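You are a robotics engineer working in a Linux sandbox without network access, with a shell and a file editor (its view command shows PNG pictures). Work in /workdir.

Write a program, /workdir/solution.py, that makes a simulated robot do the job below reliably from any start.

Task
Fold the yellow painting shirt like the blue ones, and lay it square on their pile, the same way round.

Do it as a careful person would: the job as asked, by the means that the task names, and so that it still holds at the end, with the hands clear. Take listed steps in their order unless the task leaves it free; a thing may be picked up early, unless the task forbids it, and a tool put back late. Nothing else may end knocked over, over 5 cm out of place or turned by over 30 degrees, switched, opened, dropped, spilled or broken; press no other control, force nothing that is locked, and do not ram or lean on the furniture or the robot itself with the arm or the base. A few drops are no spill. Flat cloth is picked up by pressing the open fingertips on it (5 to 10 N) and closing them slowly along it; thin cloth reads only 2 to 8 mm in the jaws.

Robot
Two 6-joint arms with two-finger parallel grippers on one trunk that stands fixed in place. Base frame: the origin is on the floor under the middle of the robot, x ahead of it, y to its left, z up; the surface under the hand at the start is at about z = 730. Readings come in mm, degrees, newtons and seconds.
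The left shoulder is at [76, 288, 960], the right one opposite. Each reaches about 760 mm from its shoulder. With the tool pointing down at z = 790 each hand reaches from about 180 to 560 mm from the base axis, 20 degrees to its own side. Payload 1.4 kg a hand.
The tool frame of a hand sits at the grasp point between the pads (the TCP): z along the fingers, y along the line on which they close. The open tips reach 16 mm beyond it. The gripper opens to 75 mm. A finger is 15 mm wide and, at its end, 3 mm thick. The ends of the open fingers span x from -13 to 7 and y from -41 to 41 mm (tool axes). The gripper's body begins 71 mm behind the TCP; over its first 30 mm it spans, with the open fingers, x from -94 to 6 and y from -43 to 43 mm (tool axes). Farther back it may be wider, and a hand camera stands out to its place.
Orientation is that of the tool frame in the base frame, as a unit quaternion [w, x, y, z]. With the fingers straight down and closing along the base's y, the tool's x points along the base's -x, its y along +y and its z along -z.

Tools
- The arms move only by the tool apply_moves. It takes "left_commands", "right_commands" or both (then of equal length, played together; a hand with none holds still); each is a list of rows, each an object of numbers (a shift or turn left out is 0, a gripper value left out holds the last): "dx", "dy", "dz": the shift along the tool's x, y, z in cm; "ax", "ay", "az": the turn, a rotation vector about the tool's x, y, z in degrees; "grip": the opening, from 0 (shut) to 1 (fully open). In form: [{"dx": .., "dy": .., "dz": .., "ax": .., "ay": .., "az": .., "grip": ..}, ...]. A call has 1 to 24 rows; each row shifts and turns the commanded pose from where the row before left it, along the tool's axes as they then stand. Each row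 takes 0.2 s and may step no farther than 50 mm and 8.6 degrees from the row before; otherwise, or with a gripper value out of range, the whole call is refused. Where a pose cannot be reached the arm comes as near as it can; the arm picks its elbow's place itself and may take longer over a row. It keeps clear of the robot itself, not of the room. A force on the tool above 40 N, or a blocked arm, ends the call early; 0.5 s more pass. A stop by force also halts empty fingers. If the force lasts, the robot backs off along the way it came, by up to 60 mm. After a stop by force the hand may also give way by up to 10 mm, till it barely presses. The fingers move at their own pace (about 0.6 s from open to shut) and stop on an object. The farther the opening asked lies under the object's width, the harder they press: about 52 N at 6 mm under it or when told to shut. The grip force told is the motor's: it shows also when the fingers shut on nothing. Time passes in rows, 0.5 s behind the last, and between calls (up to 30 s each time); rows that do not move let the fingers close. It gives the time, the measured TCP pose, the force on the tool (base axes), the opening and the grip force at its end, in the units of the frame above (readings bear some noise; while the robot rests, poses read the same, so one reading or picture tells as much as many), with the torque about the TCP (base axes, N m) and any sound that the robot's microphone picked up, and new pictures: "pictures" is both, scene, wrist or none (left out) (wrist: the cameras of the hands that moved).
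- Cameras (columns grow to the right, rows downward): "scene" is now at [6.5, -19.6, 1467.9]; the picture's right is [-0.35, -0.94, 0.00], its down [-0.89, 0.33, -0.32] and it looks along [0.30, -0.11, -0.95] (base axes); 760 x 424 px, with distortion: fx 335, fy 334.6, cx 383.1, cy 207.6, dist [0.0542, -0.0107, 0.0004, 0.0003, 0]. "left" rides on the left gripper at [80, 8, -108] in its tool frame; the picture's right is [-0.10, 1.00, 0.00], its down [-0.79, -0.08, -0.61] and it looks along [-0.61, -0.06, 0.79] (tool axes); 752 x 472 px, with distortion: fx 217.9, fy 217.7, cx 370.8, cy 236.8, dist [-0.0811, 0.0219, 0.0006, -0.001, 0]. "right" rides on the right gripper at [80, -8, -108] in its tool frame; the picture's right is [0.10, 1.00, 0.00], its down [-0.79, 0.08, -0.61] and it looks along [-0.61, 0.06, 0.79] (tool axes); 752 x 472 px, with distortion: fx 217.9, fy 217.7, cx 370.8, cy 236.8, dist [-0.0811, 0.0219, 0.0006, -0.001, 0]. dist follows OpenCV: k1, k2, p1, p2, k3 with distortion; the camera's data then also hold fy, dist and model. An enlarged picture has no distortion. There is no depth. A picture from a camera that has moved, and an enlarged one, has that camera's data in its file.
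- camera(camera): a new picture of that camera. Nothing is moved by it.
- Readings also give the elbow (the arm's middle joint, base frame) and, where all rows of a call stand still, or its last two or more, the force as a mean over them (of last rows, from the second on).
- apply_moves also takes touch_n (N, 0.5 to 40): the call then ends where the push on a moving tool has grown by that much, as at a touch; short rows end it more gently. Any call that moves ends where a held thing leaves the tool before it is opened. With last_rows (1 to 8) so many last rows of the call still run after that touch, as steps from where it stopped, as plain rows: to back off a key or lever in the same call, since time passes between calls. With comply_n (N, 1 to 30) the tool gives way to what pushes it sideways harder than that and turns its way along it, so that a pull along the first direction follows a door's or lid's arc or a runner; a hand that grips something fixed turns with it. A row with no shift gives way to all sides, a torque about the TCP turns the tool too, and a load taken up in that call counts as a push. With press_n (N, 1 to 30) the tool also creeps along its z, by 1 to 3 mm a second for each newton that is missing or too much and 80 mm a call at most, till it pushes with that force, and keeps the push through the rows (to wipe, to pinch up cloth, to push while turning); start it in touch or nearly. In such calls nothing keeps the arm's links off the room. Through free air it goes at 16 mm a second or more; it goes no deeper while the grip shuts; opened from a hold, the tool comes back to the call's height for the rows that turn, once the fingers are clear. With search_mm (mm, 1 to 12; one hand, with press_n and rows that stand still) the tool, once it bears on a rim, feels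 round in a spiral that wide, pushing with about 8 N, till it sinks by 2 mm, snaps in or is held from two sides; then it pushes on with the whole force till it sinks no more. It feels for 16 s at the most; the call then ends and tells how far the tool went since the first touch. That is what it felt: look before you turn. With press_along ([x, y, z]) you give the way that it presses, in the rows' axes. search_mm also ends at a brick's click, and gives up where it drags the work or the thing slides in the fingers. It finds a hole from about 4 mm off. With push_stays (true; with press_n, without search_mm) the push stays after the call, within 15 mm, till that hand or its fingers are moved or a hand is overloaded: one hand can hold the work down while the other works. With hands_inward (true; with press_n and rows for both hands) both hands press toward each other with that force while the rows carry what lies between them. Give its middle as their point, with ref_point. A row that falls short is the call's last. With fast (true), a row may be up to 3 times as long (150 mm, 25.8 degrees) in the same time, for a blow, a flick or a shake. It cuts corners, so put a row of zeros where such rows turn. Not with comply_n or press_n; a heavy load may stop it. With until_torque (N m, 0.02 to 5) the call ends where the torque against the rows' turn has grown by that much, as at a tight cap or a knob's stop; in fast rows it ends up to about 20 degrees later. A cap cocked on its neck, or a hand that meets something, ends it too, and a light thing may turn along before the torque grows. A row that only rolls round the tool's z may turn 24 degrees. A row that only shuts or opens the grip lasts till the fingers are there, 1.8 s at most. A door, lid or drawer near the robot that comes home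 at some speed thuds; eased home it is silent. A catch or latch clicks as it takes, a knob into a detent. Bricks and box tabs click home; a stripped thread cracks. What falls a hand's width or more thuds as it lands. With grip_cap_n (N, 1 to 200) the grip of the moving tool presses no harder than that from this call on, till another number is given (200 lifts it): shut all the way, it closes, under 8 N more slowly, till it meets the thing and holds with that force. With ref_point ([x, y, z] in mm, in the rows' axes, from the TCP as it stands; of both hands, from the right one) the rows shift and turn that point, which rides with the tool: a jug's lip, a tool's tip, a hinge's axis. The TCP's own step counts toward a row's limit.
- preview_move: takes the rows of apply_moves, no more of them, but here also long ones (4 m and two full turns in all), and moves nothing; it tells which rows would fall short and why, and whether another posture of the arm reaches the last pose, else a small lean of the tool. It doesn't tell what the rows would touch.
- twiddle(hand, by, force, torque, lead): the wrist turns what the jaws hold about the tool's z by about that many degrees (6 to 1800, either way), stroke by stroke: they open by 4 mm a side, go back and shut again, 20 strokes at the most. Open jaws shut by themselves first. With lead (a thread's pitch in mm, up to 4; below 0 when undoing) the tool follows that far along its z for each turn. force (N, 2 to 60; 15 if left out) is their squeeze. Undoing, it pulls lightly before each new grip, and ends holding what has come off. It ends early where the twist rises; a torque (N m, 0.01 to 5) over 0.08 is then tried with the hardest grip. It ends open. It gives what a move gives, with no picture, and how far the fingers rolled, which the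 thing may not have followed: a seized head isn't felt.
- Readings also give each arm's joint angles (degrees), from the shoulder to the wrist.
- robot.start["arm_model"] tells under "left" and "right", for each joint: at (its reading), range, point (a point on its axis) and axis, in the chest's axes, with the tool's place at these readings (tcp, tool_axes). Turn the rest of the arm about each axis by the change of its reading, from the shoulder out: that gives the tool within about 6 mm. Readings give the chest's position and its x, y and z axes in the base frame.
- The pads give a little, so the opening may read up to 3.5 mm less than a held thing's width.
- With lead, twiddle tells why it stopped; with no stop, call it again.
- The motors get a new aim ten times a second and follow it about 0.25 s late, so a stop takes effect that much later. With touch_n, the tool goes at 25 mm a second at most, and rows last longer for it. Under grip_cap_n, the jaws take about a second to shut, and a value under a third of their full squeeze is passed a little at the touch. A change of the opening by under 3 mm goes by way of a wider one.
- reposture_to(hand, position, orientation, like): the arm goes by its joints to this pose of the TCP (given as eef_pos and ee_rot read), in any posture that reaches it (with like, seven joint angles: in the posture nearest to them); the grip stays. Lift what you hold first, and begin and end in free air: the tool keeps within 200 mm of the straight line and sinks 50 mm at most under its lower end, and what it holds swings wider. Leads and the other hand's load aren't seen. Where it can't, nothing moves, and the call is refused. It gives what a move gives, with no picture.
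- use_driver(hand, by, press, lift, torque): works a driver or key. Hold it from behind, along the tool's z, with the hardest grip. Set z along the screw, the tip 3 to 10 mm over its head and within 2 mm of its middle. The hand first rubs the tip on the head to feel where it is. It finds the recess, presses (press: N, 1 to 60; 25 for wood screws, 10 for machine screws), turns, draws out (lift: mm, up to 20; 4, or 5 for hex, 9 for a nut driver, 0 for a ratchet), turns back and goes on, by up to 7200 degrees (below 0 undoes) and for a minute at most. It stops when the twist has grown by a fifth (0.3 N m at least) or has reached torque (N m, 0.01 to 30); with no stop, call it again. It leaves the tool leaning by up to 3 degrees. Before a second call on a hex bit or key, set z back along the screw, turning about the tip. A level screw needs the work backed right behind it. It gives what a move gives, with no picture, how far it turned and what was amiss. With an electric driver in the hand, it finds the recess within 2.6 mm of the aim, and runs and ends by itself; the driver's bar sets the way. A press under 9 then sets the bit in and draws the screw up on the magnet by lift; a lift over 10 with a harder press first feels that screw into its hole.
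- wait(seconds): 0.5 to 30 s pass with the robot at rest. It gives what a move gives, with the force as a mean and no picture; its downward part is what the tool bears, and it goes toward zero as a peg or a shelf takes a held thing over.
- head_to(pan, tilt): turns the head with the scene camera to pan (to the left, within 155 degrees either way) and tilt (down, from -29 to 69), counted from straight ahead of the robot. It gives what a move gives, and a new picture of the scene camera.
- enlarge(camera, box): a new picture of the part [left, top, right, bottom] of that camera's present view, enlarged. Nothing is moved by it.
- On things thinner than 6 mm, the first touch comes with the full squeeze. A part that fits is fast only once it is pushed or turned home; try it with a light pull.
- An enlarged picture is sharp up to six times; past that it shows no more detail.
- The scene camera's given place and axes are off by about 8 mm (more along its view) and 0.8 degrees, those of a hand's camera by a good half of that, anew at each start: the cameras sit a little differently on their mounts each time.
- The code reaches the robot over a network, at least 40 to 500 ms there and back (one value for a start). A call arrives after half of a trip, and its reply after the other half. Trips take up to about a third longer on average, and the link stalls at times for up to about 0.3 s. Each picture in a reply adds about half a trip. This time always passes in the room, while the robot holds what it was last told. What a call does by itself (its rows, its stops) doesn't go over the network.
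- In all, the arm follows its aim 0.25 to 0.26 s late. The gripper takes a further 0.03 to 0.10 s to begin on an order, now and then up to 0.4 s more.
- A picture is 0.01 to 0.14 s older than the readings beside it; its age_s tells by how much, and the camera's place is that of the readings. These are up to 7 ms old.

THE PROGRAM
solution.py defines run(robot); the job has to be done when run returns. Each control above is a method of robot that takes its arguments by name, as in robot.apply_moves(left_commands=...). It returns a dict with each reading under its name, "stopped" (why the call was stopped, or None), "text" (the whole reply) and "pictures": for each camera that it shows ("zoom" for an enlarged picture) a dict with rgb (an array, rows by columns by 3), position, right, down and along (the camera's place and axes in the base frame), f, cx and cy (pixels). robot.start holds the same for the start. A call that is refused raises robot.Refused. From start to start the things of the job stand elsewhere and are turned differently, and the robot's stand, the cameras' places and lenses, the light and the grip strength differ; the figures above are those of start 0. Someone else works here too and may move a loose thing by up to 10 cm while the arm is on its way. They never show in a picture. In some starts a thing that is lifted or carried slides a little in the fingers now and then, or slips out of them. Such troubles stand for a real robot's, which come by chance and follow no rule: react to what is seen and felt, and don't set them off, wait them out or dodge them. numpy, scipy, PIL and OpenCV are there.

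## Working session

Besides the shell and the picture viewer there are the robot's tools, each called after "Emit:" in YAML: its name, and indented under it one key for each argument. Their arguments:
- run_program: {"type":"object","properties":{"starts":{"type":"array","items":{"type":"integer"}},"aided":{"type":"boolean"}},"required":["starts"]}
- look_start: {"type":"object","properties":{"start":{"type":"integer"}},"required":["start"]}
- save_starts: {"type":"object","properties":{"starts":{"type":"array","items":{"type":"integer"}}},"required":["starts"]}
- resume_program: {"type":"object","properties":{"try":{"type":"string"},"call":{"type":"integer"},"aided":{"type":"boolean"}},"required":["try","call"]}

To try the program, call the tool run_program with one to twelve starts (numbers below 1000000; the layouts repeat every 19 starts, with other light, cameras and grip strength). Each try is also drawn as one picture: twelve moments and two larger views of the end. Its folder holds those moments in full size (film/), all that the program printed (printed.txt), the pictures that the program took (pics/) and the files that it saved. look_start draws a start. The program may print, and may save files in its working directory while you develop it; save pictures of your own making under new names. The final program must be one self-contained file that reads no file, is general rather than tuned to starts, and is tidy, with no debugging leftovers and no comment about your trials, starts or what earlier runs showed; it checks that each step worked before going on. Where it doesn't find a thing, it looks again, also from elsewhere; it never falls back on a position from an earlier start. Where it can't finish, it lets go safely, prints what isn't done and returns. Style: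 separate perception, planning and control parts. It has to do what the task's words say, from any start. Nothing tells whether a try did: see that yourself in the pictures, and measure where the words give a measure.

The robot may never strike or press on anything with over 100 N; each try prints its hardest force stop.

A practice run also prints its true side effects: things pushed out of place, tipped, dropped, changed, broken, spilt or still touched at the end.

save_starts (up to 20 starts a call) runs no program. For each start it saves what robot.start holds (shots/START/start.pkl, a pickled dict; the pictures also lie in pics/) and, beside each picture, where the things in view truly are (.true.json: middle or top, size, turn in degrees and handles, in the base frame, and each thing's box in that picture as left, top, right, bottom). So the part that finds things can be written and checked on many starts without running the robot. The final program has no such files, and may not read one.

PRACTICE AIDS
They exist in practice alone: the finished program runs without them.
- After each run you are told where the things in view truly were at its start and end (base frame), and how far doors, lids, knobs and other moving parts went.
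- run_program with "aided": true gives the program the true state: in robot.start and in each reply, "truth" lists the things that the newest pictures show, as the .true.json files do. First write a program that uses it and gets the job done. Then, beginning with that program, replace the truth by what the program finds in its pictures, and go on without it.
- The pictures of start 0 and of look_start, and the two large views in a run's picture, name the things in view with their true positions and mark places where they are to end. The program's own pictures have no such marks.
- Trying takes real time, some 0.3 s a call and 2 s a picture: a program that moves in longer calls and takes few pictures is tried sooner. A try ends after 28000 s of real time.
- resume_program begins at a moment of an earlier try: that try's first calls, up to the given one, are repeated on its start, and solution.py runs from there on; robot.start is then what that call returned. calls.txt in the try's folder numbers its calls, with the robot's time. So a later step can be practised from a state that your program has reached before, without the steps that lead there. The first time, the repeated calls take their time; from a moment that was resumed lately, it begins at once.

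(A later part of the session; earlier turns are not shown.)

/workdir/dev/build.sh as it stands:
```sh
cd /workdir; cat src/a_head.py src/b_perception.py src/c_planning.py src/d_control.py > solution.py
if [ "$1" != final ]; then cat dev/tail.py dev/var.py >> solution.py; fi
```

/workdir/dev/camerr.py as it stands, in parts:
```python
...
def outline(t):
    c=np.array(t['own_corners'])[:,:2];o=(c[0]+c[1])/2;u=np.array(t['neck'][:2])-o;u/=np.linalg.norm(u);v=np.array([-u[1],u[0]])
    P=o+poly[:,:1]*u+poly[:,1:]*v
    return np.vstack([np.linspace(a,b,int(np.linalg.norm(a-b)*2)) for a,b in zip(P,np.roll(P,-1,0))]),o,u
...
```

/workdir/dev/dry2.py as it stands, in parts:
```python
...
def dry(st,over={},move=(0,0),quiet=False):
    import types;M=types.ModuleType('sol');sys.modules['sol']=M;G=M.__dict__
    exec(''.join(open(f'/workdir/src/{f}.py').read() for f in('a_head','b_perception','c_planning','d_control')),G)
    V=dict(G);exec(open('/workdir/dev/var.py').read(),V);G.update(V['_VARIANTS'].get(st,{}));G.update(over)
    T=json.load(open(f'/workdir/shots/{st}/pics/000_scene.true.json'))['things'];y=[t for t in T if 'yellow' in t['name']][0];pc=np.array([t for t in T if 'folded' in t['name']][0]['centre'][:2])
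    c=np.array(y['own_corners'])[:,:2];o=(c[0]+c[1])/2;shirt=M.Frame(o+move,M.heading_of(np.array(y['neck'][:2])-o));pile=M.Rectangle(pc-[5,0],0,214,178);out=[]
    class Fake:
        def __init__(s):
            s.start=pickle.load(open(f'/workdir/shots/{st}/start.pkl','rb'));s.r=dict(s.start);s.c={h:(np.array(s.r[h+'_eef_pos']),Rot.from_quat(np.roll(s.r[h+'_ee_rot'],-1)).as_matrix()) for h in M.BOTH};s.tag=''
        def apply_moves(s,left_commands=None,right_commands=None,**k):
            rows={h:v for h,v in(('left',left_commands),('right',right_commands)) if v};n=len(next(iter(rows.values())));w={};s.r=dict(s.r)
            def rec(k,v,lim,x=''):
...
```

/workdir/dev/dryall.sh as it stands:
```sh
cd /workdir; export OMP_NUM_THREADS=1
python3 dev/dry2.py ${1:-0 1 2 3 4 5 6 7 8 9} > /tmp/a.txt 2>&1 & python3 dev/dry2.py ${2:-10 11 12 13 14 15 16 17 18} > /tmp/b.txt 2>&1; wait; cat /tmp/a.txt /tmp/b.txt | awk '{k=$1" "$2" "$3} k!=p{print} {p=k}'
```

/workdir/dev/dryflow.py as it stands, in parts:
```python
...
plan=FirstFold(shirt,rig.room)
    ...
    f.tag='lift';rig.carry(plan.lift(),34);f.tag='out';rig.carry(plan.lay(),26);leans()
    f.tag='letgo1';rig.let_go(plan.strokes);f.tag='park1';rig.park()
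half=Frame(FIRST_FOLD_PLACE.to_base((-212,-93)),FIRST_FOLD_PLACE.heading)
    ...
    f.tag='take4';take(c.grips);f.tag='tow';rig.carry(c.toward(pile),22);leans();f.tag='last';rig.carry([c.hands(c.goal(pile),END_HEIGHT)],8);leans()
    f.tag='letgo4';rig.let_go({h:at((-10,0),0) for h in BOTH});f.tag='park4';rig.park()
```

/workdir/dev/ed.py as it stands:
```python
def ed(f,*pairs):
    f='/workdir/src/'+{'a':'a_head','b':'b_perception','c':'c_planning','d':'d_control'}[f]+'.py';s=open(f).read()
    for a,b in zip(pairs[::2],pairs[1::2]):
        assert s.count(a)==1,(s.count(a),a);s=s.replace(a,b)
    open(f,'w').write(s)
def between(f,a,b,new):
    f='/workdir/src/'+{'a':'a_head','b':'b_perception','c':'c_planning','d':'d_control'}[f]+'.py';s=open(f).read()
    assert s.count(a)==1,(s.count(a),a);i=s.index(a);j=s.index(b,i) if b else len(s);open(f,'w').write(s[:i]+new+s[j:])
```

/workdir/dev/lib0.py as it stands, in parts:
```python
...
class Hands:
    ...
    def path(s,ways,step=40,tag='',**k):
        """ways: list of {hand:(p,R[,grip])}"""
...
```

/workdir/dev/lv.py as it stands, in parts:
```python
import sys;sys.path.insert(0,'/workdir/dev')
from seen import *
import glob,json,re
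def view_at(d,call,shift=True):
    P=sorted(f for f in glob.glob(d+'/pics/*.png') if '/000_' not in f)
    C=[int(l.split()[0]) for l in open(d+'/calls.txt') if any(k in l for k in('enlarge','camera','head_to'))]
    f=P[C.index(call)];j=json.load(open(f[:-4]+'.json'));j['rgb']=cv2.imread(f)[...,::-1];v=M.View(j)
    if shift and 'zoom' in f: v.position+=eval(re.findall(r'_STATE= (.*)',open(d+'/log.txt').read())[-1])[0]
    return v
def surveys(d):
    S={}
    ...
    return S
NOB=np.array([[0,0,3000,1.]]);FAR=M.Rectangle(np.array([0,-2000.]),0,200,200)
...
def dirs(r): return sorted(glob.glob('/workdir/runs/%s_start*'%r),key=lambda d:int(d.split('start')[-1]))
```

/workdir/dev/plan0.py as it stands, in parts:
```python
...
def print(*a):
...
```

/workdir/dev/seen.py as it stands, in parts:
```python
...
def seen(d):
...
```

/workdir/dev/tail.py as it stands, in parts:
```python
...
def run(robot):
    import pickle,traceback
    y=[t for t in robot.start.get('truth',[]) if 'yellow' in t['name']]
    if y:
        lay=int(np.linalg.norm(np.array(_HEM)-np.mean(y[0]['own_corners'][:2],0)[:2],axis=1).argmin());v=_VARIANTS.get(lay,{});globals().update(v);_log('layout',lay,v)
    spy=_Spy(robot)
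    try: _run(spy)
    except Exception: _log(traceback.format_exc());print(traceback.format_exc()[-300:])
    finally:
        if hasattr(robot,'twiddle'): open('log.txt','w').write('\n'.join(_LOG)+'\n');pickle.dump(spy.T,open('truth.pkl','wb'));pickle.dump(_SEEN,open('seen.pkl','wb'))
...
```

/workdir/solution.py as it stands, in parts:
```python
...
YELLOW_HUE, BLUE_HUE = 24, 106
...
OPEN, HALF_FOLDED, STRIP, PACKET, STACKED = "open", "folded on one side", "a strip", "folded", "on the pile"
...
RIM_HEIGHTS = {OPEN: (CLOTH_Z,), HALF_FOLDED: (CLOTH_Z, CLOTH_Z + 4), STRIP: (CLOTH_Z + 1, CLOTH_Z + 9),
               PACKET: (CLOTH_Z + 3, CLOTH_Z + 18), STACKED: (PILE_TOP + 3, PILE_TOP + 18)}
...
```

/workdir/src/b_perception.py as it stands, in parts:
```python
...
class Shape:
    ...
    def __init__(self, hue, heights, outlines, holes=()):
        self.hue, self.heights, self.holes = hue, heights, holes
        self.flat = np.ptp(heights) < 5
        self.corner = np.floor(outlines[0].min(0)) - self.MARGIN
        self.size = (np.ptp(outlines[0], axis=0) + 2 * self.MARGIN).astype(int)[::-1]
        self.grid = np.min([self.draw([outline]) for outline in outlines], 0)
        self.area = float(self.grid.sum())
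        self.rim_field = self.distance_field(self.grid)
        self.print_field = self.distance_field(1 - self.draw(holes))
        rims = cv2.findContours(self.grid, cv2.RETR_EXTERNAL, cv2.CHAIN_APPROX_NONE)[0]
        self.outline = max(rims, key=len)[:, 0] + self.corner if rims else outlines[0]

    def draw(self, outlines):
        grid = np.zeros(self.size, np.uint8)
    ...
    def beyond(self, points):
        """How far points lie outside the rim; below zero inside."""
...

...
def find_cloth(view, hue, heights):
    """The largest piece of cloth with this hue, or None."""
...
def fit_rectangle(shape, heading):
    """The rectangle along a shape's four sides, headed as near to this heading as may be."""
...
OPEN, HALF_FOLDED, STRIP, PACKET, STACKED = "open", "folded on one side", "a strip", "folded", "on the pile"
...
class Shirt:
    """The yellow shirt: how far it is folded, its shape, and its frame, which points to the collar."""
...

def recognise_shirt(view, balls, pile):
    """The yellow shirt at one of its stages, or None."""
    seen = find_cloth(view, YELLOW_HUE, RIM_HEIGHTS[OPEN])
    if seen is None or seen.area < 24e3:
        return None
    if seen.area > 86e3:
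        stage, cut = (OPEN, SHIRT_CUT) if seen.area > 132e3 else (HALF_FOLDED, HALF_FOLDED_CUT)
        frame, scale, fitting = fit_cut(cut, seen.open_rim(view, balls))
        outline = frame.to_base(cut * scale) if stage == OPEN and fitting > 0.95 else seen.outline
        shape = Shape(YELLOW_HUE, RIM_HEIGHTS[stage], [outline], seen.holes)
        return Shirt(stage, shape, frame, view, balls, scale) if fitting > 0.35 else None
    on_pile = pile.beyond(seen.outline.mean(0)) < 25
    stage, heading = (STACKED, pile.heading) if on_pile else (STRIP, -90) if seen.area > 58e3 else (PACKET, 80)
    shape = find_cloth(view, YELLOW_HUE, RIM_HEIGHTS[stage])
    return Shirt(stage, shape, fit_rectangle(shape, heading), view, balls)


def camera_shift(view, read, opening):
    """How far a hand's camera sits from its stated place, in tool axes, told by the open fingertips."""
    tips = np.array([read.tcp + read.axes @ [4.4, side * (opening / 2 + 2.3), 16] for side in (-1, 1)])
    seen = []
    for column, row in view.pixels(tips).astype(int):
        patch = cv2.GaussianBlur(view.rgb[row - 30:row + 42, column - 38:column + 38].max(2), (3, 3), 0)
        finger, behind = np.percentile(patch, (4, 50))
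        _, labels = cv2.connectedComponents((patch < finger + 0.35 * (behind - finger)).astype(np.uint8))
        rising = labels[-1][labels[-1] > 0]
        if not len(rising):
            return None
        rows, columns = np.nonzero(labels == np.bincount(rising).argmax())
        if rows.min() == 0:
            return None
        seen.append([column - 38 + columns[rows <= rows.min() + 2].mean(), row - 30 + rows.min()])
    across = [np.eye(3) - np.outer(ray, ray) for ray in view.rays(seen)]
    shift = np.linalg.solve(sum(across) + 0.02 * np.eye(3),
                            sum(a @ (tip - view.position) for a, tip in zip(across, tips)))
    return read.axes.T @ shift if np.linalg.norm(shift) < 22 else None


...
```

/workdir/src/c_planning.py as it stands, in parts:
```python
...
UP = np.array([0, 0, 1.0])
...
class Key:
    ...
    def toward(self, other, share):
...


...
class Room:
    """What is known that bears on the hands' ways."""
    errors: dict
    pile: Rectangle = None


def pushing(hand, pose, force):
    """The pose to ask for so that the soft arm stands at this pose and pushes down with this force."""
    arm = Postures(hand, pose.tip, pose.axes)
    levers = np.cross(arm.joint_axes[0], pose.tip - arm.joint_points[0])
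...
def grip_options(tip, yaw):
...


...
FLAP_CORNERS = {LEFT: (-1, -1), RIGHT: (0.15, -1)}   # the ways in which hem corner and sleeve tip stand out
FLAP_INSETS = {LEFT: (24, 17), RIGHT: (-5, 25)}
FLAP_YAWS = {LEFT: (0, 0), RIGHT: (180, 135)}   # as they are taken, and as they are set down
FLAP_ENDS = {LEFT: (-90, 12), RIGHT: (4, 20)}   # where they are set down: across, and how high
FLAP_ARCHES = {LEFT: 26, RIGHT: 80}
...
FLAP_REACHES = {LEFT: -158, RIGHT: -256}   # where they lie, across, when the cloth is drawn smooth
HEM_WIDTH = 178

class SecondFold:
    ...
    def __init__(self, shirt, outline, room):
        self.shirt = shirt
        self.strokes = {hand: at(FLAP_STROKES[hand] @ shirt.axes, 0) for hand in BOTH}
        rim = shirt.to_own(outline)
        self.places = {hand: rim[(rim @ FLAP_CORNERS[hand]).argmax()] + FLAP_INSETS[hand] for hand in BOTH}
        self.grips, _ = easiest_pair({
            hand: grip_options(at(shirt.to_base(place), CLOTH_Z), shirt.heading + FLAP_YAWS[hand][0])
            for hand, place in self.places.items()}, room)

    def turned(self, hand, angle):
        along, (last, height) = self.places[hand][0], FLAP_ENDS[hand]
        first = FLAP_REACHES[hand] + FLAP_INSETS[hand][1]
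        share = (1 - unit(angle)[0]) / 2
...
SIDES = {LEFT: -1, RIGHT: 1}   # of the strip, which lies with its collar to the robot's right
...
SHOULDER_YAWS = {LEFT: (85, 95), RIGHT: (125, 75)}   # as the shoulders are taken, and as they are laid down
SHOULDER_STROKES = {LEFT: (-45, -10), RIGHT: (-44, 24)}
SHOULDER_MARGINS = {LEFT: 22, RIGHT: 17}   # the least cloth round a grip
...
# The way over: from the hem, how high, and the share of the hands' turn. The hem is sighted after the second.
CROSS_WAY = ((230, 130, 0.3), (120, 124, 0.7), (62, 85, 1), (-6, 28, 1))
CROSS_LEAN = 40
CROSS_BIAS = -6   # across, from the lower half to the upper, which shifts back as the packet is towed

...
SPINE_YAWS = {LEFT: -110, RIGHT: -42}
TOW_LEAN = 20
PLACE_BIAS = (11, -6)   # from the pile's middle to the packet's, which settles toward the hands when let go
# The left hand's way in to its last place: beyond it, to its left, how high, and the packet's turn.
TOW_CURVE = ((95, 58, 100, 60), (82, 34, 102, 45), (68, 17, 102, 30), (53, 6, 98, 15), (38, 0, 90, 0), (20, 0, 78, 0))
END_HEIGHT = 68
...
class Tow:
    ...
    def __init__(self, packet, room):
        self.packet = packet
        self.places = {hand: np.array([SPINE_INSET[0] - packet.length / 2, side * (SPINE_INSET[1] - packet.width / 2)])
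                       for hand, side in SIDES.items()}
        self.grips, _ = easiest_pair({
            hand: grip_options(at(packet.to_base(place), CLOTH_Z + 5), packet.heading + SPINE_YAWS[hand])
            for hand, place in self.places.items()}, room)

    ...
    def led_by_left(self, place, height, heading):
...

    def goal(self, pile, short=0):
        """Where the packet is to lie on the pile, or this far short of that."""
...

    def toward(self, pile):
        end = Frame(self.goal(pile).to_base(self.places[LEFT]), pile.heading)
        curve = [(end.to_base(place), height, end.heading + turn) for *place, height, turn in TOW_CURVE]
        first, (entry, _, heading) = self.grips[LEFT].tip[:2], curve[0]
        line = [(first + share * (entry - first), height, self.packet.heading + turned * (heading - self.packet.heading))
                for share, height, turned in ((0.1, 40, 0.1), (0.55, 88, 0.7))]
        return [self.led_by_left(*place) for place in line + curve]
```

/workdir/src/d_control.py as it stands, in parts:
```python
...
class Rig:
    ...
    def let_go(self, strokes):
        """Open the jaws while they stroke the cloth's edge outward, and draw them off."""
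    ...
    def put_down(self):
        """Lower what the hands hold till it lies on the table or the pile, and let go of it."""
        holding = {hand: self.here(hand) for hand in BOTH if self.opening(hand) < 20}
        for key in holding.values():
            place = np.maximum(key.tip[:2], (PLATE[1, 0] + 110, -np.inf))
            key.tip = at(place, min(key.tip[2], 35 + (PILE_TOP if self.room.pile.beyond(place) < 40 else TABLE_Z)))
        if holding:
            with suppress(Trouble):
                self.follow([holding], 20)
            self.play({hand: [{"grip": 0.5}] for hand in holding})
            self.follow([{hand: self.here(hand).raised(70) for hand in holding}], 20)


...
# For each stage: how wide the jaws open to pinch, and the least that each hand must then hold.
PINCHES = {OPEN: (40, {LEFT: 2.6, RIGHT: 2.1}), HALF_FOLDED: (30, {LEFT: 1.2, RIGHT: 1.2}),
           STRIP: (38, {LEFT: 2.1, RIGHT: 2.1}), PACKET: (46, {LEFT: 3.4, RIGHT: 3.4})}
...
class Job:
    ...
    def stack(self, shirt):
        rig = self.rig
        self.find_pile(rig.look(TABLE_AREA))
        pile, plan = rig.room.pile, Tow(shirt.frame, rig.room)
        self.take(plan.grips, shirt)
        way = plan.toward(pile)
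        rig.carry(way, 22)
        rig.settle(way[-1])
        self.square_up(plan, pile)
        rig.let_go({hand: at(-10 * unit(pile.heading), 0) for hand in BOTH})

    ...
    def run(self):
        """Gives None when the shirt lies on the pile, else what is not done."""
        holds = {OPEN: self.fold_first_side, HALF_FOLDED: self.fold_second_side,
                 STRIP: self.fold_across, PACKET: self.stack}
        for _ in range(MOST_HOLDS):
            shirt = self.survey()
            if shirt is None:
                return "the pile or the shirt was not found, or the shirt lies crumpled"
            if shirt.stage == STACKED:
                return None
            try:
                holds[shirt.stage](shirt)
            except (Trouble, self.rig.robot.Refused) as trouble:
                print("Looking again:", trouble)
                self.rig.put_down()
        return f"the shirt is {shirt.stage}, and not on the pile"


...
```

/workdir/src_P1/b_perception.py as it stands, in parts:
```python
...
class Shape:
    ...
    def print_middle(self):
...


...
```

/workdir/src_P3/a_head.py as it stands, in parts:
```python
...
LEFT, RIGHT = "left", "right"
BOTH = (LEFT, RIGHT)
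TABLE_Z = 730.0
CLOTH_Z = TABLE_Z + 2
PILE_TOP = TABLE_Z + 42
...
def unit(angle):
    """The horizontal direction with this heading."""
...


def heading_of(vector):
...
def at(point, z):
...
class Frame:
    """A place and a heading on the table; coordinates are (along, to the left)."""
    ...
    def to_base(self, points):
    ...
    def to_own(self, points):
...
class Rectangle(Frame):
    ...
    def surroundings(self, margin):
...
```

```bash
cd /workdir && cat > /tmp/e.py <<'E'
import sys;sys.path.insert(0,'/workdir/dev')
from ed import *
ed('c','FLAP_INSETS = {LEFT: (24, 17), RIGHT: (-5, 25)}','FLAP_INSETS = {LEFT: (24, 19), RIGHT: (-5, 31)}','RIGHT: (180, 135)','RIGHT: (180, 160)',
'LEFT: (-90, 12), RIGHT: (4, 20)','LEFT: (-76, 12), RIGHT: (-42, 20)','HEM_WIDTH = 178','HEM_WIDTH = 168',
'RIGHT: (-44, 24)}','RIGHT: (-48, 12)}','(-6, 28, 1)','(-13, 28, 1)','CROSS_BIAS = -6 ','CROSS_BIAS = -16 ',
'TOW_LEAN = 20\n','TOW_LEAN = 20\nTOW_SPREAD = 4   # how far each hand draws the fold taut\nTOW_STROKES = {LEFT: (-9, 4), RIGHT: (-9, -8)}\n',
'''            for hand, place in self.places.items()}, room)

    def hands(''','''            for hand, place in self.places.items()}, room)
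        self.places = {hand: place - (0, SIDES[hand] * TOW_SPREAD) for hand, place in self.places.items()}
        self.strokes = {hand: at(TOW_STROKES[hand] @ room.pile.axes, 0) for hand in BOTH}

    def hands(''','PLACE_BIAS = (11, -6)','PLACE_BIAS = (11, -3)',
'''grip_options(at(packet.to_base(place), CLOTH_Z + 5), packet''','''grip_options(room.resting(packet.to_base(place)) + 5 * UP, packet''',
'''    pile: Rectangle = None
''','''    pile: Rectangle = None

    def resting(self, place):
        """Where cloth rests at this place: on the table, or on the pile."""
        return at(place, PILE_TOP if self.pile.beyond(place) < 10 else CLOTH_Z)
''')
between('c','    def toward(self, pile):',None,'''    def toward(self, pile):
        """The way to the pile: straight to that part of the curve which lies ahead, then along it."""
        end, first = Frame(self.goal(pile).to_base(self.places[LEFT]), pile.heading), self.grips[LEFT].tip[:2]
        curve = [(end.to_base(place), height, min(self.packet.heading, end.heading + turn) if turn else end.heading)
                 for *place, height, turn in TOW_CURVE
                 if np.linalg.norm(place) <= max(np.linalg.norm(first - end.origin), TOW_CURVE[-1][0])]
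        (entry, _, heading), lowest = curve[0], max(grip.tip[2] for grip in self.grips.values()) - CLOTH_Z + 30
        line = [(first + share * (entry - first), max(height, lowest), heading + rest * (self.packet.heading - heading))
                for share, height, rest in ((0.1, 40, 0.9), (0.55, 88, 0.3))]
        return [self.led_by_left(*place) for place in line + curve]


''')
between('b','    on_pile = pile.beyond','\n\ndef camera_shift','''    if seen.area > 60e3:
        shape = find_cloth(view, YELLOW_HUE, RIM_HEIGHTS[STRIP])
        return Shirt(STRIP, shape, fit_rectangle(shape, -90), view, balls)
    shape = find_cloth(view, YELLOW_HUE, RIM_HEIGHTS[STACKED if pile.beyond(seen.middle) < 10 else PACKET])
    if not shape.holes:
        return None
    packet = fit_rectangle(shape, heading_of(shape.middle - print_middle(shape.holes)))
    stage = STACKED if np.linalg.norm(packet.origin - pile.origin) < 45 else PACKET
    return Shirt(stage, shape, packet, view, balls)
''')
ed('b','''def recognise_shirt(''','''def print_middle(dots):
    """The middle of the ring of dots, which on the folded shirt lies toward the fold."""
    return np.array(cv2.minEnclosingCircle(np.vstack(dots).astype(np.float32))[0])


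def recognise_shirt(''','''if rims else outlines[0]
''','''if rims else outlines[0]
        self.middle = self.outline.mean(0)
''')
E
python3 /tmp/e.py; cat > dev/t6.py <<'E'
from hv import *
for r in ('023','024','025'):
  for d in dirs(r):
    S=surveys(d);o=d[-3:];pile=M.fit_rectangle(M.find_cloth(view_at(d,4),M.BLUE_HUE,M.PILE_HEIGHTS),0)
    for k in (M.STRIP,M.PACKET,M.STACKED):
        if k not in S: continue
        v=view_at(d,S[k]);s=M.recognise_shirt(v,NOB,pile);a=M.find_cloth(v,23,(732,)).area/1e3
        o+=' | %d %s'%(a,'ok' if s and s.stage==k else 'BAD')
        if s and k!=M.STRIP: o+=' n%d h%d %s'%(len(s.shape.holes),s.frame.heading,s.frame.to_own(M.print_middle(s.shape.holes)).astype(int))
    f=s.frame;print(o,(abs(pile.to_own(f.surroundings(0)))-[pile.length/2,pile.width/2]).T.astype(int).tolist(),int(f.beyond(s.shape.outline).max()))
E
python3 dev/t6.py
```

```text
t76 | 83 ok | 47 ok n5 h87 [-38 -26] | 52 ok n6 h-1 [-45 -44] [[-4, -11, -2, -9], [28, 19, 13, 34]] 8
t77 | 75 ok [[170, 0, 37, 207], [116, 131, 552, 537]] 11
t78 | 79 ok | 42 ok n6 h78 [-30  -2] | 47 ok n5 h0 [-35  -7] [[-4, -6, -7, -9], [13, 8, 6, 15]] 13
t79 | 77 ok | 41 ok n5 h89 [-34 -13] | 46 ok n4 h14 [-39 -12] [[-30, 15, -32, 13], [21, -10, 37, -25]] 12
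t83 | 80 ok | 44 ok n5 h80 [-36  -1] | 49 ok n6 h0 [-42   0] [[2, 0, -13, -17], [-4, 25, 22, 0]] 11
t84 | 76 ok | 43 ok n5 h85 [-33  -4] | 49 ok n5 h-1 [-38 -10] [[-1, -7, -2, -7], [10, 7, 2, 16]] 12
t86 | 80 ok | 43 ok n5 h85 [-37 -11] | 48 ok n6 h-1 [-40  -3] [[-3, -14, 0, -10], [5, 14, 3, 16]] 12
t87 | 76 ok | 41 ok n6 h86 [-39  -9] | 45 ok n5 h1 [-39 -14] [[-6, -7, -7, -8], [1, 11, 11, 1]] 13
t88 | 81 ok | 42 ok n6 h85 [-34 -14] | 50 ok n5 h-3 [-42 -11] [[3, -12, 0, -16], [9, 19, 3, 25]] 14
t89 | 77 ok | 42 ok n5 h86 [-36 -11] | 46 ok n5 h8 [-34 -14] [[-31, -5, -6, 19], [21, -8, 19, -6]] 9
t91 | 79 ok | 42 ok n5 h88 [-43  -9] | 49 ok n6 h-2 [-43 -10] [[1, -9, -6, -16], [9, 12, 2, 20]] 12
t92 | 77 ok | 41 ok n4 h89 [-38  -1] | 45 ok n5 h1 [-42  -6] [[-3, -1, -11, -10], [2, 8, 10, 0]] 13
t69 | 80 ok | 45 ok n6 h81 [-30 -11] | 49 ok n6 h0 [-31 -13] [[0, 0, -9, -9], [10, 15, 16, 10]] 17
t70 | 77 ok | 42 ok n6 h85 [-31 -14] | 47 ok n6 h1 [-36  -9] [[-7, -1, -5, 0], [1, 10, 17, -5]] 10
t81 | 79 ok | 42 ok n5 h88 [-27 -10] | 48 ok n5 h4 [-32 -10] [[-6, 6, -18, -6], [4, 8, 21, -8]] 15
t82 | 80 ok | 44 ok n5 h89 [-34 -17] | 52 ok n5 h3 [-41 -23] [[-6, 6, -21, -7], [27, 13, 25, 15]] 11
t85 | 79 ok | 43 ok n5 h85 [-32 -11] | 46 ok n5 h4 [-33 -16] [[-17, -2, -11, 3], [13, 8, 24, -1]] 10
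t90 | 73 ok | 42 ok n5 h174 [-25  22] | 48 ok n6 h4 [-29 -23] [[-6, 6, -9, 2], [13, -3, 10, 0]] 10
t93 | 76 ok | 43 ok n6 h86 [-36 -20] | 47 ok n6 h3 [-41 -20] [[-6, 0, -11, -4], [5, 11, 18, -1]] 11
t94 | 78 ok | 42 ok n6 h86 [-32 -11] | 48 ok n5 h0 [-34 -10] [[-5, -5, -8, -9], [9, 14, 14, 10]] 13
t95 | 80 ok | 42 ok n6 h87 [-35  -9] | 49 ok n5 h0 [-38  -8] [[-2, -2, -11, -11], [9, 10, 10, 10]] 11
t96 | 78 ok | 40 ok n5 h86 [-36   0] | 46 ok n6 h-3 [-42   2] [[6, -2, -10, -19], [-12, 21, 11, -2]] 11
t98 | 79 ok | 44 ok n6 h83 [-26  -8] | 48 ok n6 h0 [-27 -17] [[-6, -6, -6, -6], [18, 8, 8, 18]] 13
t99 | 78 ok | 43 ok n5 h88 [-31 -13] | 50 ok n6 h0 [-37 -14] [[-2, 0, -10, -7], [14, 14, 17, 11]] 11
100 | 76 ok | 43 ok n5 h94 [-35 -17] | 49 ok n5 h0 [-31 -14] [[-2, 0, -10, -8], [3, 16, 17, 1]] 12
101 | 80 ok | 41 ok n6 h86 [-38  -7] | 50 ok n6 h1 [-44  -6] [[-3, 1, -14, -9], [11, 11, 16, 6]] 10
102 | 73 ok | 41 ok n6 h87 [-22 -14] | 44 ok n6 h3 [-24 -17] [[-24, -12, 1, 14], [0, 5, 19, -14]] 22
103 | 77 ok | 43 ok n5 h91 [-32 -12] | 48 ok n6 h2 [-34 -14] [[-6, 1, -14, -6], [7, 9, 18, -1]] 13
104 | 76 ok | 43 ok n5 h86 [-31 -12] | 49 ok n5 h3 [-31  -7] [[-6, 4, -11, 0], [10, 2, 14, -1]] 13
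105 | 78 ok | 42 ok n6 h88 [-28 -13] | 45 ok n5 h2 [-29 -10] [[-4, 0, -9, -5], [-4, 14, 18, -8]] 13
106 | 76 ok | 41 ok n5 h88 [-32 -12] | 47 ok n6 h1 [-32 -11] [[-4, 0, -9, -5], [2, 7, 11, -2]] 15
107 | 76 ok | 40 ok n5 h87 [-31 -11] | 47 ok n5 h0 [-36  -9] [[-3, -2, -14, -13], [0, 16, 16, -1]] 12
108 | 75 ok | 43 ok n6 h86 [-24 -13] | 47 ok n6 h1 [-25  -6] [[-6, -3, -3, 0], [-7, 12, 16, -11]] 13
109 | 76 ok | 40 ok n5 h81 [-36   0] | 46 ok n5 h4 [-38  -3] [[-8, 1, -15, -5], [0, 11, 22, -11]] 13
110 | 75 ok | 44 ok n6 h87 [-31  -7] | 50 ok n6 h-4 [-33  -2] [[8, -7, 1, -14], [-9, 21, 4, 8]] 21
111 | 76 ok | 43 ok n5 h82 [-26   1] | 47 ok n6 h0 [-29  -4] [[8, 4, -9, -13], [-7, 16, 11, -2]] 9
```

```bash
cd /workdir && cat > /tmp/e.py <<'E'
import sys;sys.path.insert(0,'/workdir/dev')
from ed import *
between('b','def print_middle','def recognise_shirt','')
between('b','    if seen.area > 60e3:','\n\ndef camera_shift','''    if seen.area > 60e3:
        shape = find_cloth(view, YELLOW_HUE, RIM_HEIGHTS[STRIP])
        return Shirt(STRIP, shape, fit_rectangle(shape, -90), view, balls)
    shape = find_cloth(view, YELLOW_HUE, RIM_HEIGHTS[STACKED if pile.beyond(seen.middle) < 10 else PACKET])
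    to_go = np.linalg.norm(shape.middle - pile.origin)
    heading = np.interp(to_go, (0, 320), (pile.heading, 80))   # the packet turns on its way to the pile
    return Shirt(STACKED if to_go < 45 else PACKET, shape, fit_rectangle(shape, heading), view, balls)


PILE_ROUNDING = 10   # how much wider the pile is than its fitted outline, whose edges are rounded
EDGE_TOLERANCE, STICKING_TOLERANCE, COLLAR_POINTS = 25, 15, 15


def stacking_faults(shirt, pile):
    """In what ways the shirt on the pile falls short of lying neatly."""
    size = np.array([pile.length, pile.width + PILE_ROUNDING])
    packet, rim = shirt.frame, shirt.shape.outline
    own_rim = packet.to_own(rim)
    measures = {
        "its size differs from the pile's by": (abs(size - (packet.length, packet.width)).max(), EDGE_TOLERANCE),
        "an edge is off the pile's by": (abs(abs(pile.to_own(packet.surroundings(0))) - size / 2).max(), EDGE_TOLERANCE),
        "a part sticks out by": ((packet.beyond(rim) - COLLAR_POINTS * (own_rim[:, 0] > packet.length / 2)).max(),
                                 STICKING_TOLERANCE)}
    return [f"{what} {amount:.0f} mm" for what, (amount, most) in measures.items() if amount > most]
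''')
ed('d','''                return None
            try:''','''                faults = stacking_faults(shirt, self.rig.room.pile)
                return "the shirt is on the pile, but " + " and ".join(faults) if faults else None
            try:''','when the shirt lies on the pile, else','when the shirt lies neatly on the pile, else',
'rig.let_go({hand: at(-10 * unit(pile.heading), 0) for hand in BOTH})','rig.let_go(plan.strokes)',
'HALF_FOLDED: (30, {LEFT: 1.2, RIGHT: 1.2})','HALF_FOLDED: (40, {LEFT: 1.4, RIGHT: 1.4})',
'''min(key.tip[2], 35 + (PILE_TOP if self.room.pile.beyond(place) < 40 else TABLE_Z)))''','''min(key.tip[2], self.room.resting(place)[2] + 45))''')
E
python3 /tmp/e.py; cat > dev/var.py <<'E'
_A={}
_P=dict(PINCHES);_P[HALF_FOLDED]=(40,{LEFT:1.4,RIGHT:2.6})
_B=dict(PINCHES=_P,SHOULDER_YAWS={LEFT:(85,95),RIGHT:(125,95)},SHOULDER_STROKES={LEFT:(-45,-8),RIGHT:(-50,8)})
_VARIANTS={i:(_A,_B)[i%2] for i in range(19)}
E
sed -i "s/_log('layout',lay,v)/_log('layout',lay)/" dev/tail.py; sed -i 's/rig.let_go({h:at((-10,0),0) for h in BOTH})/rig.let_go(c.strokes)/' dev/dryflow.py; sh dev/build.sh; H=234 sh dev/dryall.sh "0 1" "2 5"
```

```text
== 0 t80 cpu24 A718 [32, 0] |  (372 -97 [0 0])(254 83 [0 0]) [-19   2][-11  11] [-19   2][-11  11] |  (426 -20 [ 38 -14])(529 36 [19 14]) [ 42 -55][33  1] [ 23 -57][38 16] | T (436 -22 [ 33 -13])(574 46 [17 17]) [ -4 -72][ 38 -13] [ -7 -67][ 38 -13]
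   !! last ikl 5 [ 232. -416.  809.][ -7. -67.]
   !! letgo4 ikl 5 [ 224. -412.  809.][-11. -65.]
== 1 t79 cpu25 A816 [24, 16] |  (372 -97 [0 0])(254 83 [0 0]) [-19   2][-11  11] [-19   2][-11  11] |  (426 -20 [ 38 -14])(529 36 [19 14]) [ 37 -42][34  1] [ 28 -54][48 10] | T (436 -22 [ 33 -13])(574 46 [17 17]) [  2 -44][14 14] [ -9 -49][11 17]
== 2 t80 cpu24 A281 [8, 8] |  (372 -97 [0 0])(254 83 [0 0]) [-19   2][-11  11] [-19   2][-11  11] |  (426 -20 [ 38 -14])(529 36 [19 14]) [ 42 -55][33  1] [ 23 -57][38 16] | T (436 -22 [ 33 -13])(574 46 [17 17]) [ 12 -74][ 38 -13] [ 10 -68][ 38 -13]
== 5 t79 cpu22 A3508 [32, 24] |  (372 -97 [0 0])(254 83 [0 0]) [-19   2][-11  11] [-19   2][-11  11] |  (426 -20 [ 38 -14])(529 36 [19 14]) [ 37 -42][34  1] [ 28 -54][48 10] | T (436 -22 [ 33 -13])(574 46 [17 17]) [ 17 -50][ 38 -13] [ 13 -48][ 30 -16]
```

Emit:
run_program:
  starts: [112,113,114,115,116,117,118,119,120,121,122,123]
  aided: true

```text
start 112: the program ran to its end; ended at 186 s after 87 calls; force stops 0; side effects: none; picture: runs/026_start112/film.png
truly, at the start (base frame, mm): yellow painting shirt middle [460.0, 155.0, 732.0], its own corners (two of the hem, then the upper outer ends) [[240.0, 336.0, 732.0], [219.0, 4.0, 732.0], [559.0, -104.0, 733.0], [591.0, 400.0, 733.0]], the middle of its top edge [663.0, 143.0, 732.0], 100% lying open; folded painting shirt middle [358.0, -333.0, 761.0], turned -89.0 degrees; folded painting shirt middle [356.0, -330.0, 740.0], turned -91.0 degrees
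truly, at the end (base frame, mm): yellow painting shirt middle [336.0, -342.0, 782.0], its own corners (two of the hem, then the upper outer ends) [[408.0, -316.0, 780.0], [421.0, -347.0, 782.0], [379.0, -303.0, 788.0], [345.0, -258.0, 787.0]], the middle of its top edge [457.0, -355.0, 776.0], 29% lying open; folded painting shirt middle [358.0, -333.0, 761.0], turned -89.0 degrees; folded painting shirt middle [356.0, -330.0, 740.0], turned -91.0 degrees
truly, parts that move: door lever turns from 0 (shut) to 40 (open) degrees: -0 at the start, -0 to -0 on the way, -0 at the end
Done: the shirt lies folded on the pile.

start 113: the program ran to its end; ended at 169 s after 88 calls; force stops 0; side effects: none; picture: runs/026_start113/film.png
truly, at the start (base frame, mm): yellow painting shirt middle [480.0, 33.0, 732.0], its own corners (two of the hem, then the upper outer ends) [[263.0, 219.0, 732.0], [235.0, -113.0, 732.0], [573.0, -228.0, 733.0], [616.0, 275.0, 733.0]], the middle of its top edge [682.0, 16.0, 732.0], 100% lying open; folded painting shirt middle [358.0, -433.0, 761.0], turned -89.0 degrees; folded painting shirt middle [356.0, -430.0, 740.0], turned -91.0 degrees
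truly, at the end (base frame, mm): yellow painting shirt middle [348.0, -427.0, 785.0], its own corners (two of the hem, then the upper outer ends) [[441.0, -410.0, 784.0], [437.0, -451.0, 786.0], [370.0, -412.0, 782.0], [331.0, -388.0, 786.0]], the middle of its top edge [458.0, -427.0, 774.0], 28% lying open; folded painting shirt middle [358.0, -433.0, 761.0], turned -89.0 degrees; folded painting shirt middle [356.0, -430.0, 740.0], turned -91.0 degrees
truly, parts that move: door lever turns from 0 (shut) to 40 (open) degrees: -0 at the start, -0 to -0 on the way, -0 at the end
Done: the shirt lies folded on the pile.

start 114: the program ran to its end; ended at 155 s after 88 calls; force stops 0; side effects: none; picture: runs/026_start114/film.png
truly, at the start (base frame, mm): yellow painting shirt middle [406.0, -83.0, 732.0], its own corners (two of the hem, then the upper outer ends) [[167.0, 73.0, 732.0], [182.0, -260.0, 732.0], [532.0, -330.0, 733.0], [509.0, 174.0, 733.0]], the middle of its top edge [609.0, -74.0, 732.0], 100% lying open; folded painting shirt middle [308.0, -483.0, 761.0], turned -89.0 degrees; folded painting shirt middle [306.0, -480.0, 740.0], turned -91.0 degrees
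truly, at the end (base frame, mm): yellow painting shirt middle [292.0, -481.0, 784.0], its own corners (two of the hem, then the upper outer ends) [[371.0, -465.0, 781.0], [373.0, -485.0, 782.0], [342.0, -442.0, 790.0], [321.0, -468.0, 787.0]], the middle of its top edge [410.0, -487.0, 773.0], 28% lying open; folded painting shirt middle [308.0, -483.0, 761.0], turned -89.0 degrees; folded painting shirt middle [306.0, -480.0, 740.0], turned -91.0 degrees; door lever middle [-11.0, 501.0, 1021.0], turned to -0.0 degrees (shut 0.0, open 40.0)
truly, parts that move: door lever turns from 0 (shut) to 40 (open) degrees: -0 at the start, -0 to -0 on the way, -0 at the end
Done: the shirt lies folded on the pile.

start 115: the program ran to its end; ended at 175 s after 88 calls; force stops 0; side effects: none; picture: runs/026_start115/film.png
truly, at the start (base frame, mm): yellow painting shirt middle [416.0, 80.0, 732.0], its own corners (two of the hem, then the upper outer ends) [[196.0, 262.0, 732.0], [174.0, -70.0, 732.0], [514.0, -179.0, 733.0], [547.0, 324.0, 733.0]], the middle of its top edge [619.0, 67.0, 732.0], 100% lying open; folded painting shirt middle [308.0, -383.0, 761.0], turned -89.0 degrees; folded painting shirt middle [306.0, -380.0, 740.0], turned -91.0 degrees
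truly, at the end (base frame, mm): yellow painting shirt middle [289.0, -382.0, 784.0], its own corners (two of the hem, then the upper outer ends) [[375.0, -348.0, 781.0], [374.0, -379.0, 781.0], [335.0, -331.0, 795.0], [280.0, -336.0, 781.0]], the middle of its top edge [406.0, -379.0, 773.0], 27% lying open; folded painting shirt middle [308.0, -383.0, 761.0], turned -89.0 degrees; folded painting shirt middle [306.0, -380.0, 740.0], turned -91.0 degrees
truly, parts that move: door lever turns from 0 (shut) to 40 (open) degrees: -0 at the start, -0 to -0 on the way, -0 at the end
Done: the shirt lies folded on the pile.

start 116: the program ran to its end; ended at 154 s after 88 calls; force stops 0; side effects: none; picture: runs/026_start116/film.png
truly, at the start (base frame, mm): yellow painting shirt middle [470.0, -23.0, 732.0], its own corners (two of the hem, then the upper outer ends) [[263.0, 173.0, 732.0], [218.0, -156.0, 732.0], [549.0, -289.0, 733.0], [618.0, 211.0, 733.0]], the middle of its top edge [671.0, -51.0, 732.0], 100% lying open; folded painting shirt middle [358.0, -483.0, 761.0], turned -89.0 degrees; folded painting shirt middle [356.0, -480.0, 740.0], turned -91.0 degrees
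truly, at the end (base frame, mm): yellow painting shirt middle [345.0, -475.0, 784.0], its own corners (two of the hem, then the upper outer ends) [[426.0, -440.0, 782.0], [433.0, -491.0, 782.0], [400.0, -441.0, 794.0], [347.0, -454.0, 776.0]], the middle of its top edge [462.0, -480.0, 773.0], 28% lying open; folded painting shirt middle [358.0, -483.0, 761.0], turned -89.0 degrees; folded painting shirt middle [356.0, -480.0, 740.0], turned -91.0 degrees
truly, parts that move: door lever turns from 0 (shut) to 40 (open) degrees: -0 at the start, -0 to -0 on the way, -0 at the end
Done: the shirt lies folded on the pile.

start 117: the program ran to its end; ended at 212 s after 94 calls; force stops 0; side effects: none; picture: runs/026_start117/film.png
truly, at the start (base frame, mm): yellow painting shirt middle [490.0, 10.0, 732.0], its own corners (two of the hem, then the upper outer ends) [[261.0, 180.0, 732.0], [256.0, -153.0, 732.0], [601.0, -244.0, 733.0], [608.0, 260.0, 733.0]], the middle of its top edge [693.0, 7.0, 732.0], 100% lying open; folded painting shirt middle [358.0, -483.0, 761.0], turned -89.0 degrees; folded painting shirt middle [356.0, -480.0, 740.0], turned -91.0 degrees
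truly, at the end (base frame, mm): yellow painting shirt middle [344.0, -473.0, 785.0], its own corners (two of the hem, then the upper outer ends) [[432.0, -459.0, 781.0], [437.0, -498.0, 782.0], [382.0, -418.0, 790.0], [342.0, -462.0, 777.0]], the middle of its top edge [452.0, -469.0, 776.0], 25% lying open; door lever middle [39.0, 501.0, 1021.0], turned to -0.0 degrees (shut 0.0, open 40.0); folded painting shirt middle [358.0, -483.0, 761.0], turned -89.0 degrees; folded painting shirt middle [356.0, -480.0, 740.0], turned -91.0 degrees
truly, parts that move: door lever turns from 0 (shut) to 40 (open) degrees: -0 at the start, -0 to -0 on the way, -0 at the end
Done: the shirt lies folded on the pile.

start 118: the program ran to its end; ended at 158 s after 88 calls; force stops 0; side effects: none; picture: runs/026_start118/film.png
truly, at the start (base frame, mm): yellow painting shirt middle [440.0, 7.0, 732.0], its own corners (two of the hem, then the upper outer ends) [[201.0, 162.0, 732.0], [217.0, -170.0, 732.0], [567.0, -239.0, 732.0], [542.0, 265.0, 733.0]], the middle of its top edge [643.0, 17.0, 732.0], 100% lying open; folded painting shirt middle [308.0, -483.0, 761.0], turned -89.0 degrees; folded painting shirt middle [306.0, -480.0, 740.0], turned -91.0 degrees
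truly, at the end (base frame, mm): yellow painting shirt middle [294.0, -475.0, 784.0], its own corners (two of the hem, then the upper outer ends) [[369.0, -462.0, 781.0], [376.0, -501.0, 786.0], [344.0, -434.0, 792.0], [304.0, -462.0, 781.0]], the middle of its top edge [410.0, -482.0, 773.0], 27% lying open; folded painting shirt middle [308.0, -483.0, 761.0], turned -89.0 degrees; folded painting shirt middle [306.0, -480.0, 740.0], turned -91.0 degrees
truly, parts that move: door lever turns from 0 (shut) to 40 (open) degrees: -0 at the start, -0 to -0 on the way, -0 at the end
Done: the shirt lies folded on the pile.

start 119: the program ran to its end; ended at 181 s after 93 calls; force stops 0; side effects: none; picture: runs/026_start119/film.png
truly, at the start (base frame, mm): yellow painting shirt middle [488.0, 107.0, 732.0], its own corners (two of the hem, then the upper outer ends) [[242.0, 251.0, 732.0], [274.0, -80.0, 732.0], [626.0, -133.0, 733.0], [578.0, 369.0, 733.0]], the middle of its top edge [690.0, 127.0, 732.0], 100% lying open; folded painting shirt middle [408.0, -383.0, 761.0], turned -89.0 degrees; folded painting shirt middle [406.0, -380.0, 740.0], turned -91.0 degrees; door lever middle [89.0, 601.0, 1021.0], turned to -0.0 degrees (shut 0.0, open 40.0)
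truly, at the end (base frame, mm): yellow painting shirt middle [395.0, -378.0, 783.0], its own corners (two of the hem, then the upper outer ends) [[469.0, -325.0, 780.0], [483.0, -387.0, 782.0], [437.0, -332.0, 785.0], [435.0, -378.0, 777.0]], the middle of its top edge [513.0, -387.0, 773.0], 29% lying open; folded painting shirt middle [408.0, -383.0, 761.0], turned -89.0 degrees; folded painting shirt middle [406.0, -380.0, 740.0], turned -91.0 degrees
truly, parts that move: door lever turns from 0 (shut) to 40 (open) degrees: -0 at the start, -0 to -0 on the way, -0 at the end
Done: the shirt lies folded on the pile.

start 120: the program ran to its end; ended at 168 s after 88 calls; force stops 0; side effects: none; picture: runs/026_start120/film.png
truly, at the start (base frame, mm): yellow painting shirt middle [428.0, -54.0, 732.0], its own corners (two of the hem, then the upper outer ends) [[220.0, 141.0, 732.0], [177.0, -189.0, 732.0], [509.0, -319.0, 733.0], [574.0, 181.0, 733.0]], the middle of its top edge [629.0, -80.0, 732.0], 100% lying open; folded painting shirt middle [308.0, -483.0, 761.0], turned -89.0 degrees; folded painting shirt middle [306.0, -480.0, 740.0], turned -91.0 degrees
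truly, at the end (base frame, mm): yellow painting shirt middle [297.0, -476.0, 784.0], its own corners (two of the hem, then the upper outer ends) [[379.0, -466.0, 782.0], [385.0, -498.0, 786.0], [350.0, -438.0, 786.0], [323.0, -478.0, 776.0]], the middle of its top edge [406.0, -478.0, 773.0], 27% lying open; folded painting shirt middle [308.0, -483.0, 761.0], turned -89.0 degrees; folded painting shirt middle [306.0, -480.0, 740.0], turned -91.0 degrees
Done: the shirt lies folded on the pile.

start 121: the program ran to its end; ended at 194 s after 89 calls; force stops 0; side effects: none; picture: runs/026_start121/film.png
truly, at the start (base frame, mm): yellow painting shirt middle [420.0, 84.0, 732.0], its own corners (two of the hem, then the upper outer ends) [[179.0, 237.0, 732.0], [199.0, -96.0, 732.0], [549.0, -161.0, 733.0], [520.0, 343.0, 733.0]], the middle of its top edge [623.0, 96.0, 732.0], 100% lying open; folded painting shirt middle [358.0, -383.0, 761.0], turned -89.0 degrees; folded painting shirt middle [356.0, -380.0, 740.0], turned -91.0 degrees
truly, at the end (base frame, mm): yellow painting shirt middle [341.0, -373.0, 785.0], its own corners (two of the hem, then the upper outer ends) [[412.0, -355.0, 780.0], [404.0, -388.0, 780.0], [409.0, -340.0, 783.0], [324.0, -333.0, 787.0]], the middle of its top edge [470.0, -366.0, 773.0], 29% lying open; folded painting shirt middle [358.0, -383.0, 761.0], turned -89.0 degrees; folded painting shirt middle [356.0, -380.0, 740.0], turned -91.0 degrees
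truly, parts that move: door lever turns from 0 (shut) to 40 (open) degrees: -0 at the start, -0 to -0 on the way, -0 at the end
Done: the shirt lies folded on the pile.

start 122: the program ran to its end; ended at 159 s after 88 calls; force stops 0; side effects: none; picture: runs/026_start122/film.png
truly, at the start (base frame, mm): yellow painting shirt middle [461.0, 57.0, 732.0], its own corners (two of the hem, then the upper outer ends) [[225.0, 217.0, 732.0], [235.0, -116.0, 732.0], [583.0, -192.0, 733.0], [568.0, 313.0, 733.0]], the middle of its top edge [664.0, 63.0, 732.0], 100% lying open; folded painting shirt middle [358.0, -383.0, 761.0], turned -89.0 degrees; folded painting shirt middle [356.0, -380.0, 740.0], turned -91.0 degrees
truly, at the end (base frame, mm): yellow painting shirt middle [344.0, -381.0, 784.0], its own corners (two of the hem, then the upper outer ends) [[418.0, -375.0, 781.0], [433.0, -405.0, 782.0], [393.0, -338.0, 789.0], [355.0, -368.0, 780.0]], the middle of its top edge [459.0, -383.0, 773.0], 28% lying open; folded painting shirt middle [358.0, -383.0, 761.0], turned -89.0 degrees; folded painting shirt middle [356.0, -380.0, 740.0], turned -91.0 degrees
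truly, parts that move: door lever turns from 0 (shut) to 40 (open) degrees: -0 at the start, -0 to -0 on the way, -0 at the end
Done: the shirt lies folded on the pile.

start 123: the program ran to its end; ended at 200 s after 87 calls; force stops 0; side effects: none; picture: runs/026_start123/film.png
truly, at the start (base frame, mm): yellow painting shirt middle [418.0, 93.0, 732.0], its own corners (two of the hem, then the upper outer ends) [[198.0, 274.0, 732.0], [177.0, -58.0, 732.0], [517.0, -166.0, 733.0], [548.0, 338.0, 733.0]], the middle of its top edge [621.0, 81.0, 732.0], 100% lying open; folded painting shirt middle [308.0, -383.0, 761.0], turned -89.0 degrees; folded painting shirt middle [306.0, -380.0, 740.0], turned -91.0 degrees
truly, at the end (base frame, mm): yellow painting shirt middle [290.0, -376.0, 784.0], its own corners (two of the hem, then the upper outer ends) [[371.0, -364.0, 783.0], [370.0, -409.0, 783.0], [338.0, -341.0, 785.0], [321.0, -387.0, 776.0]], the middle of its top edge [400.0, -377.0, 773.0], 28% lying open; folded painting shirt middle [308.0, -383.0, 761.0], turned -89.0 degrees; folded painting shirt middle [306.0, -380.0, 740.0], turned -91.0 degrees
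truly, parts that move: door lever turns from 0 (shut) to 40 (open) degrees: -0 at the start, -0 to -0 on the way, -0 at the end
Done: the shirt lies folded on the pile.
```

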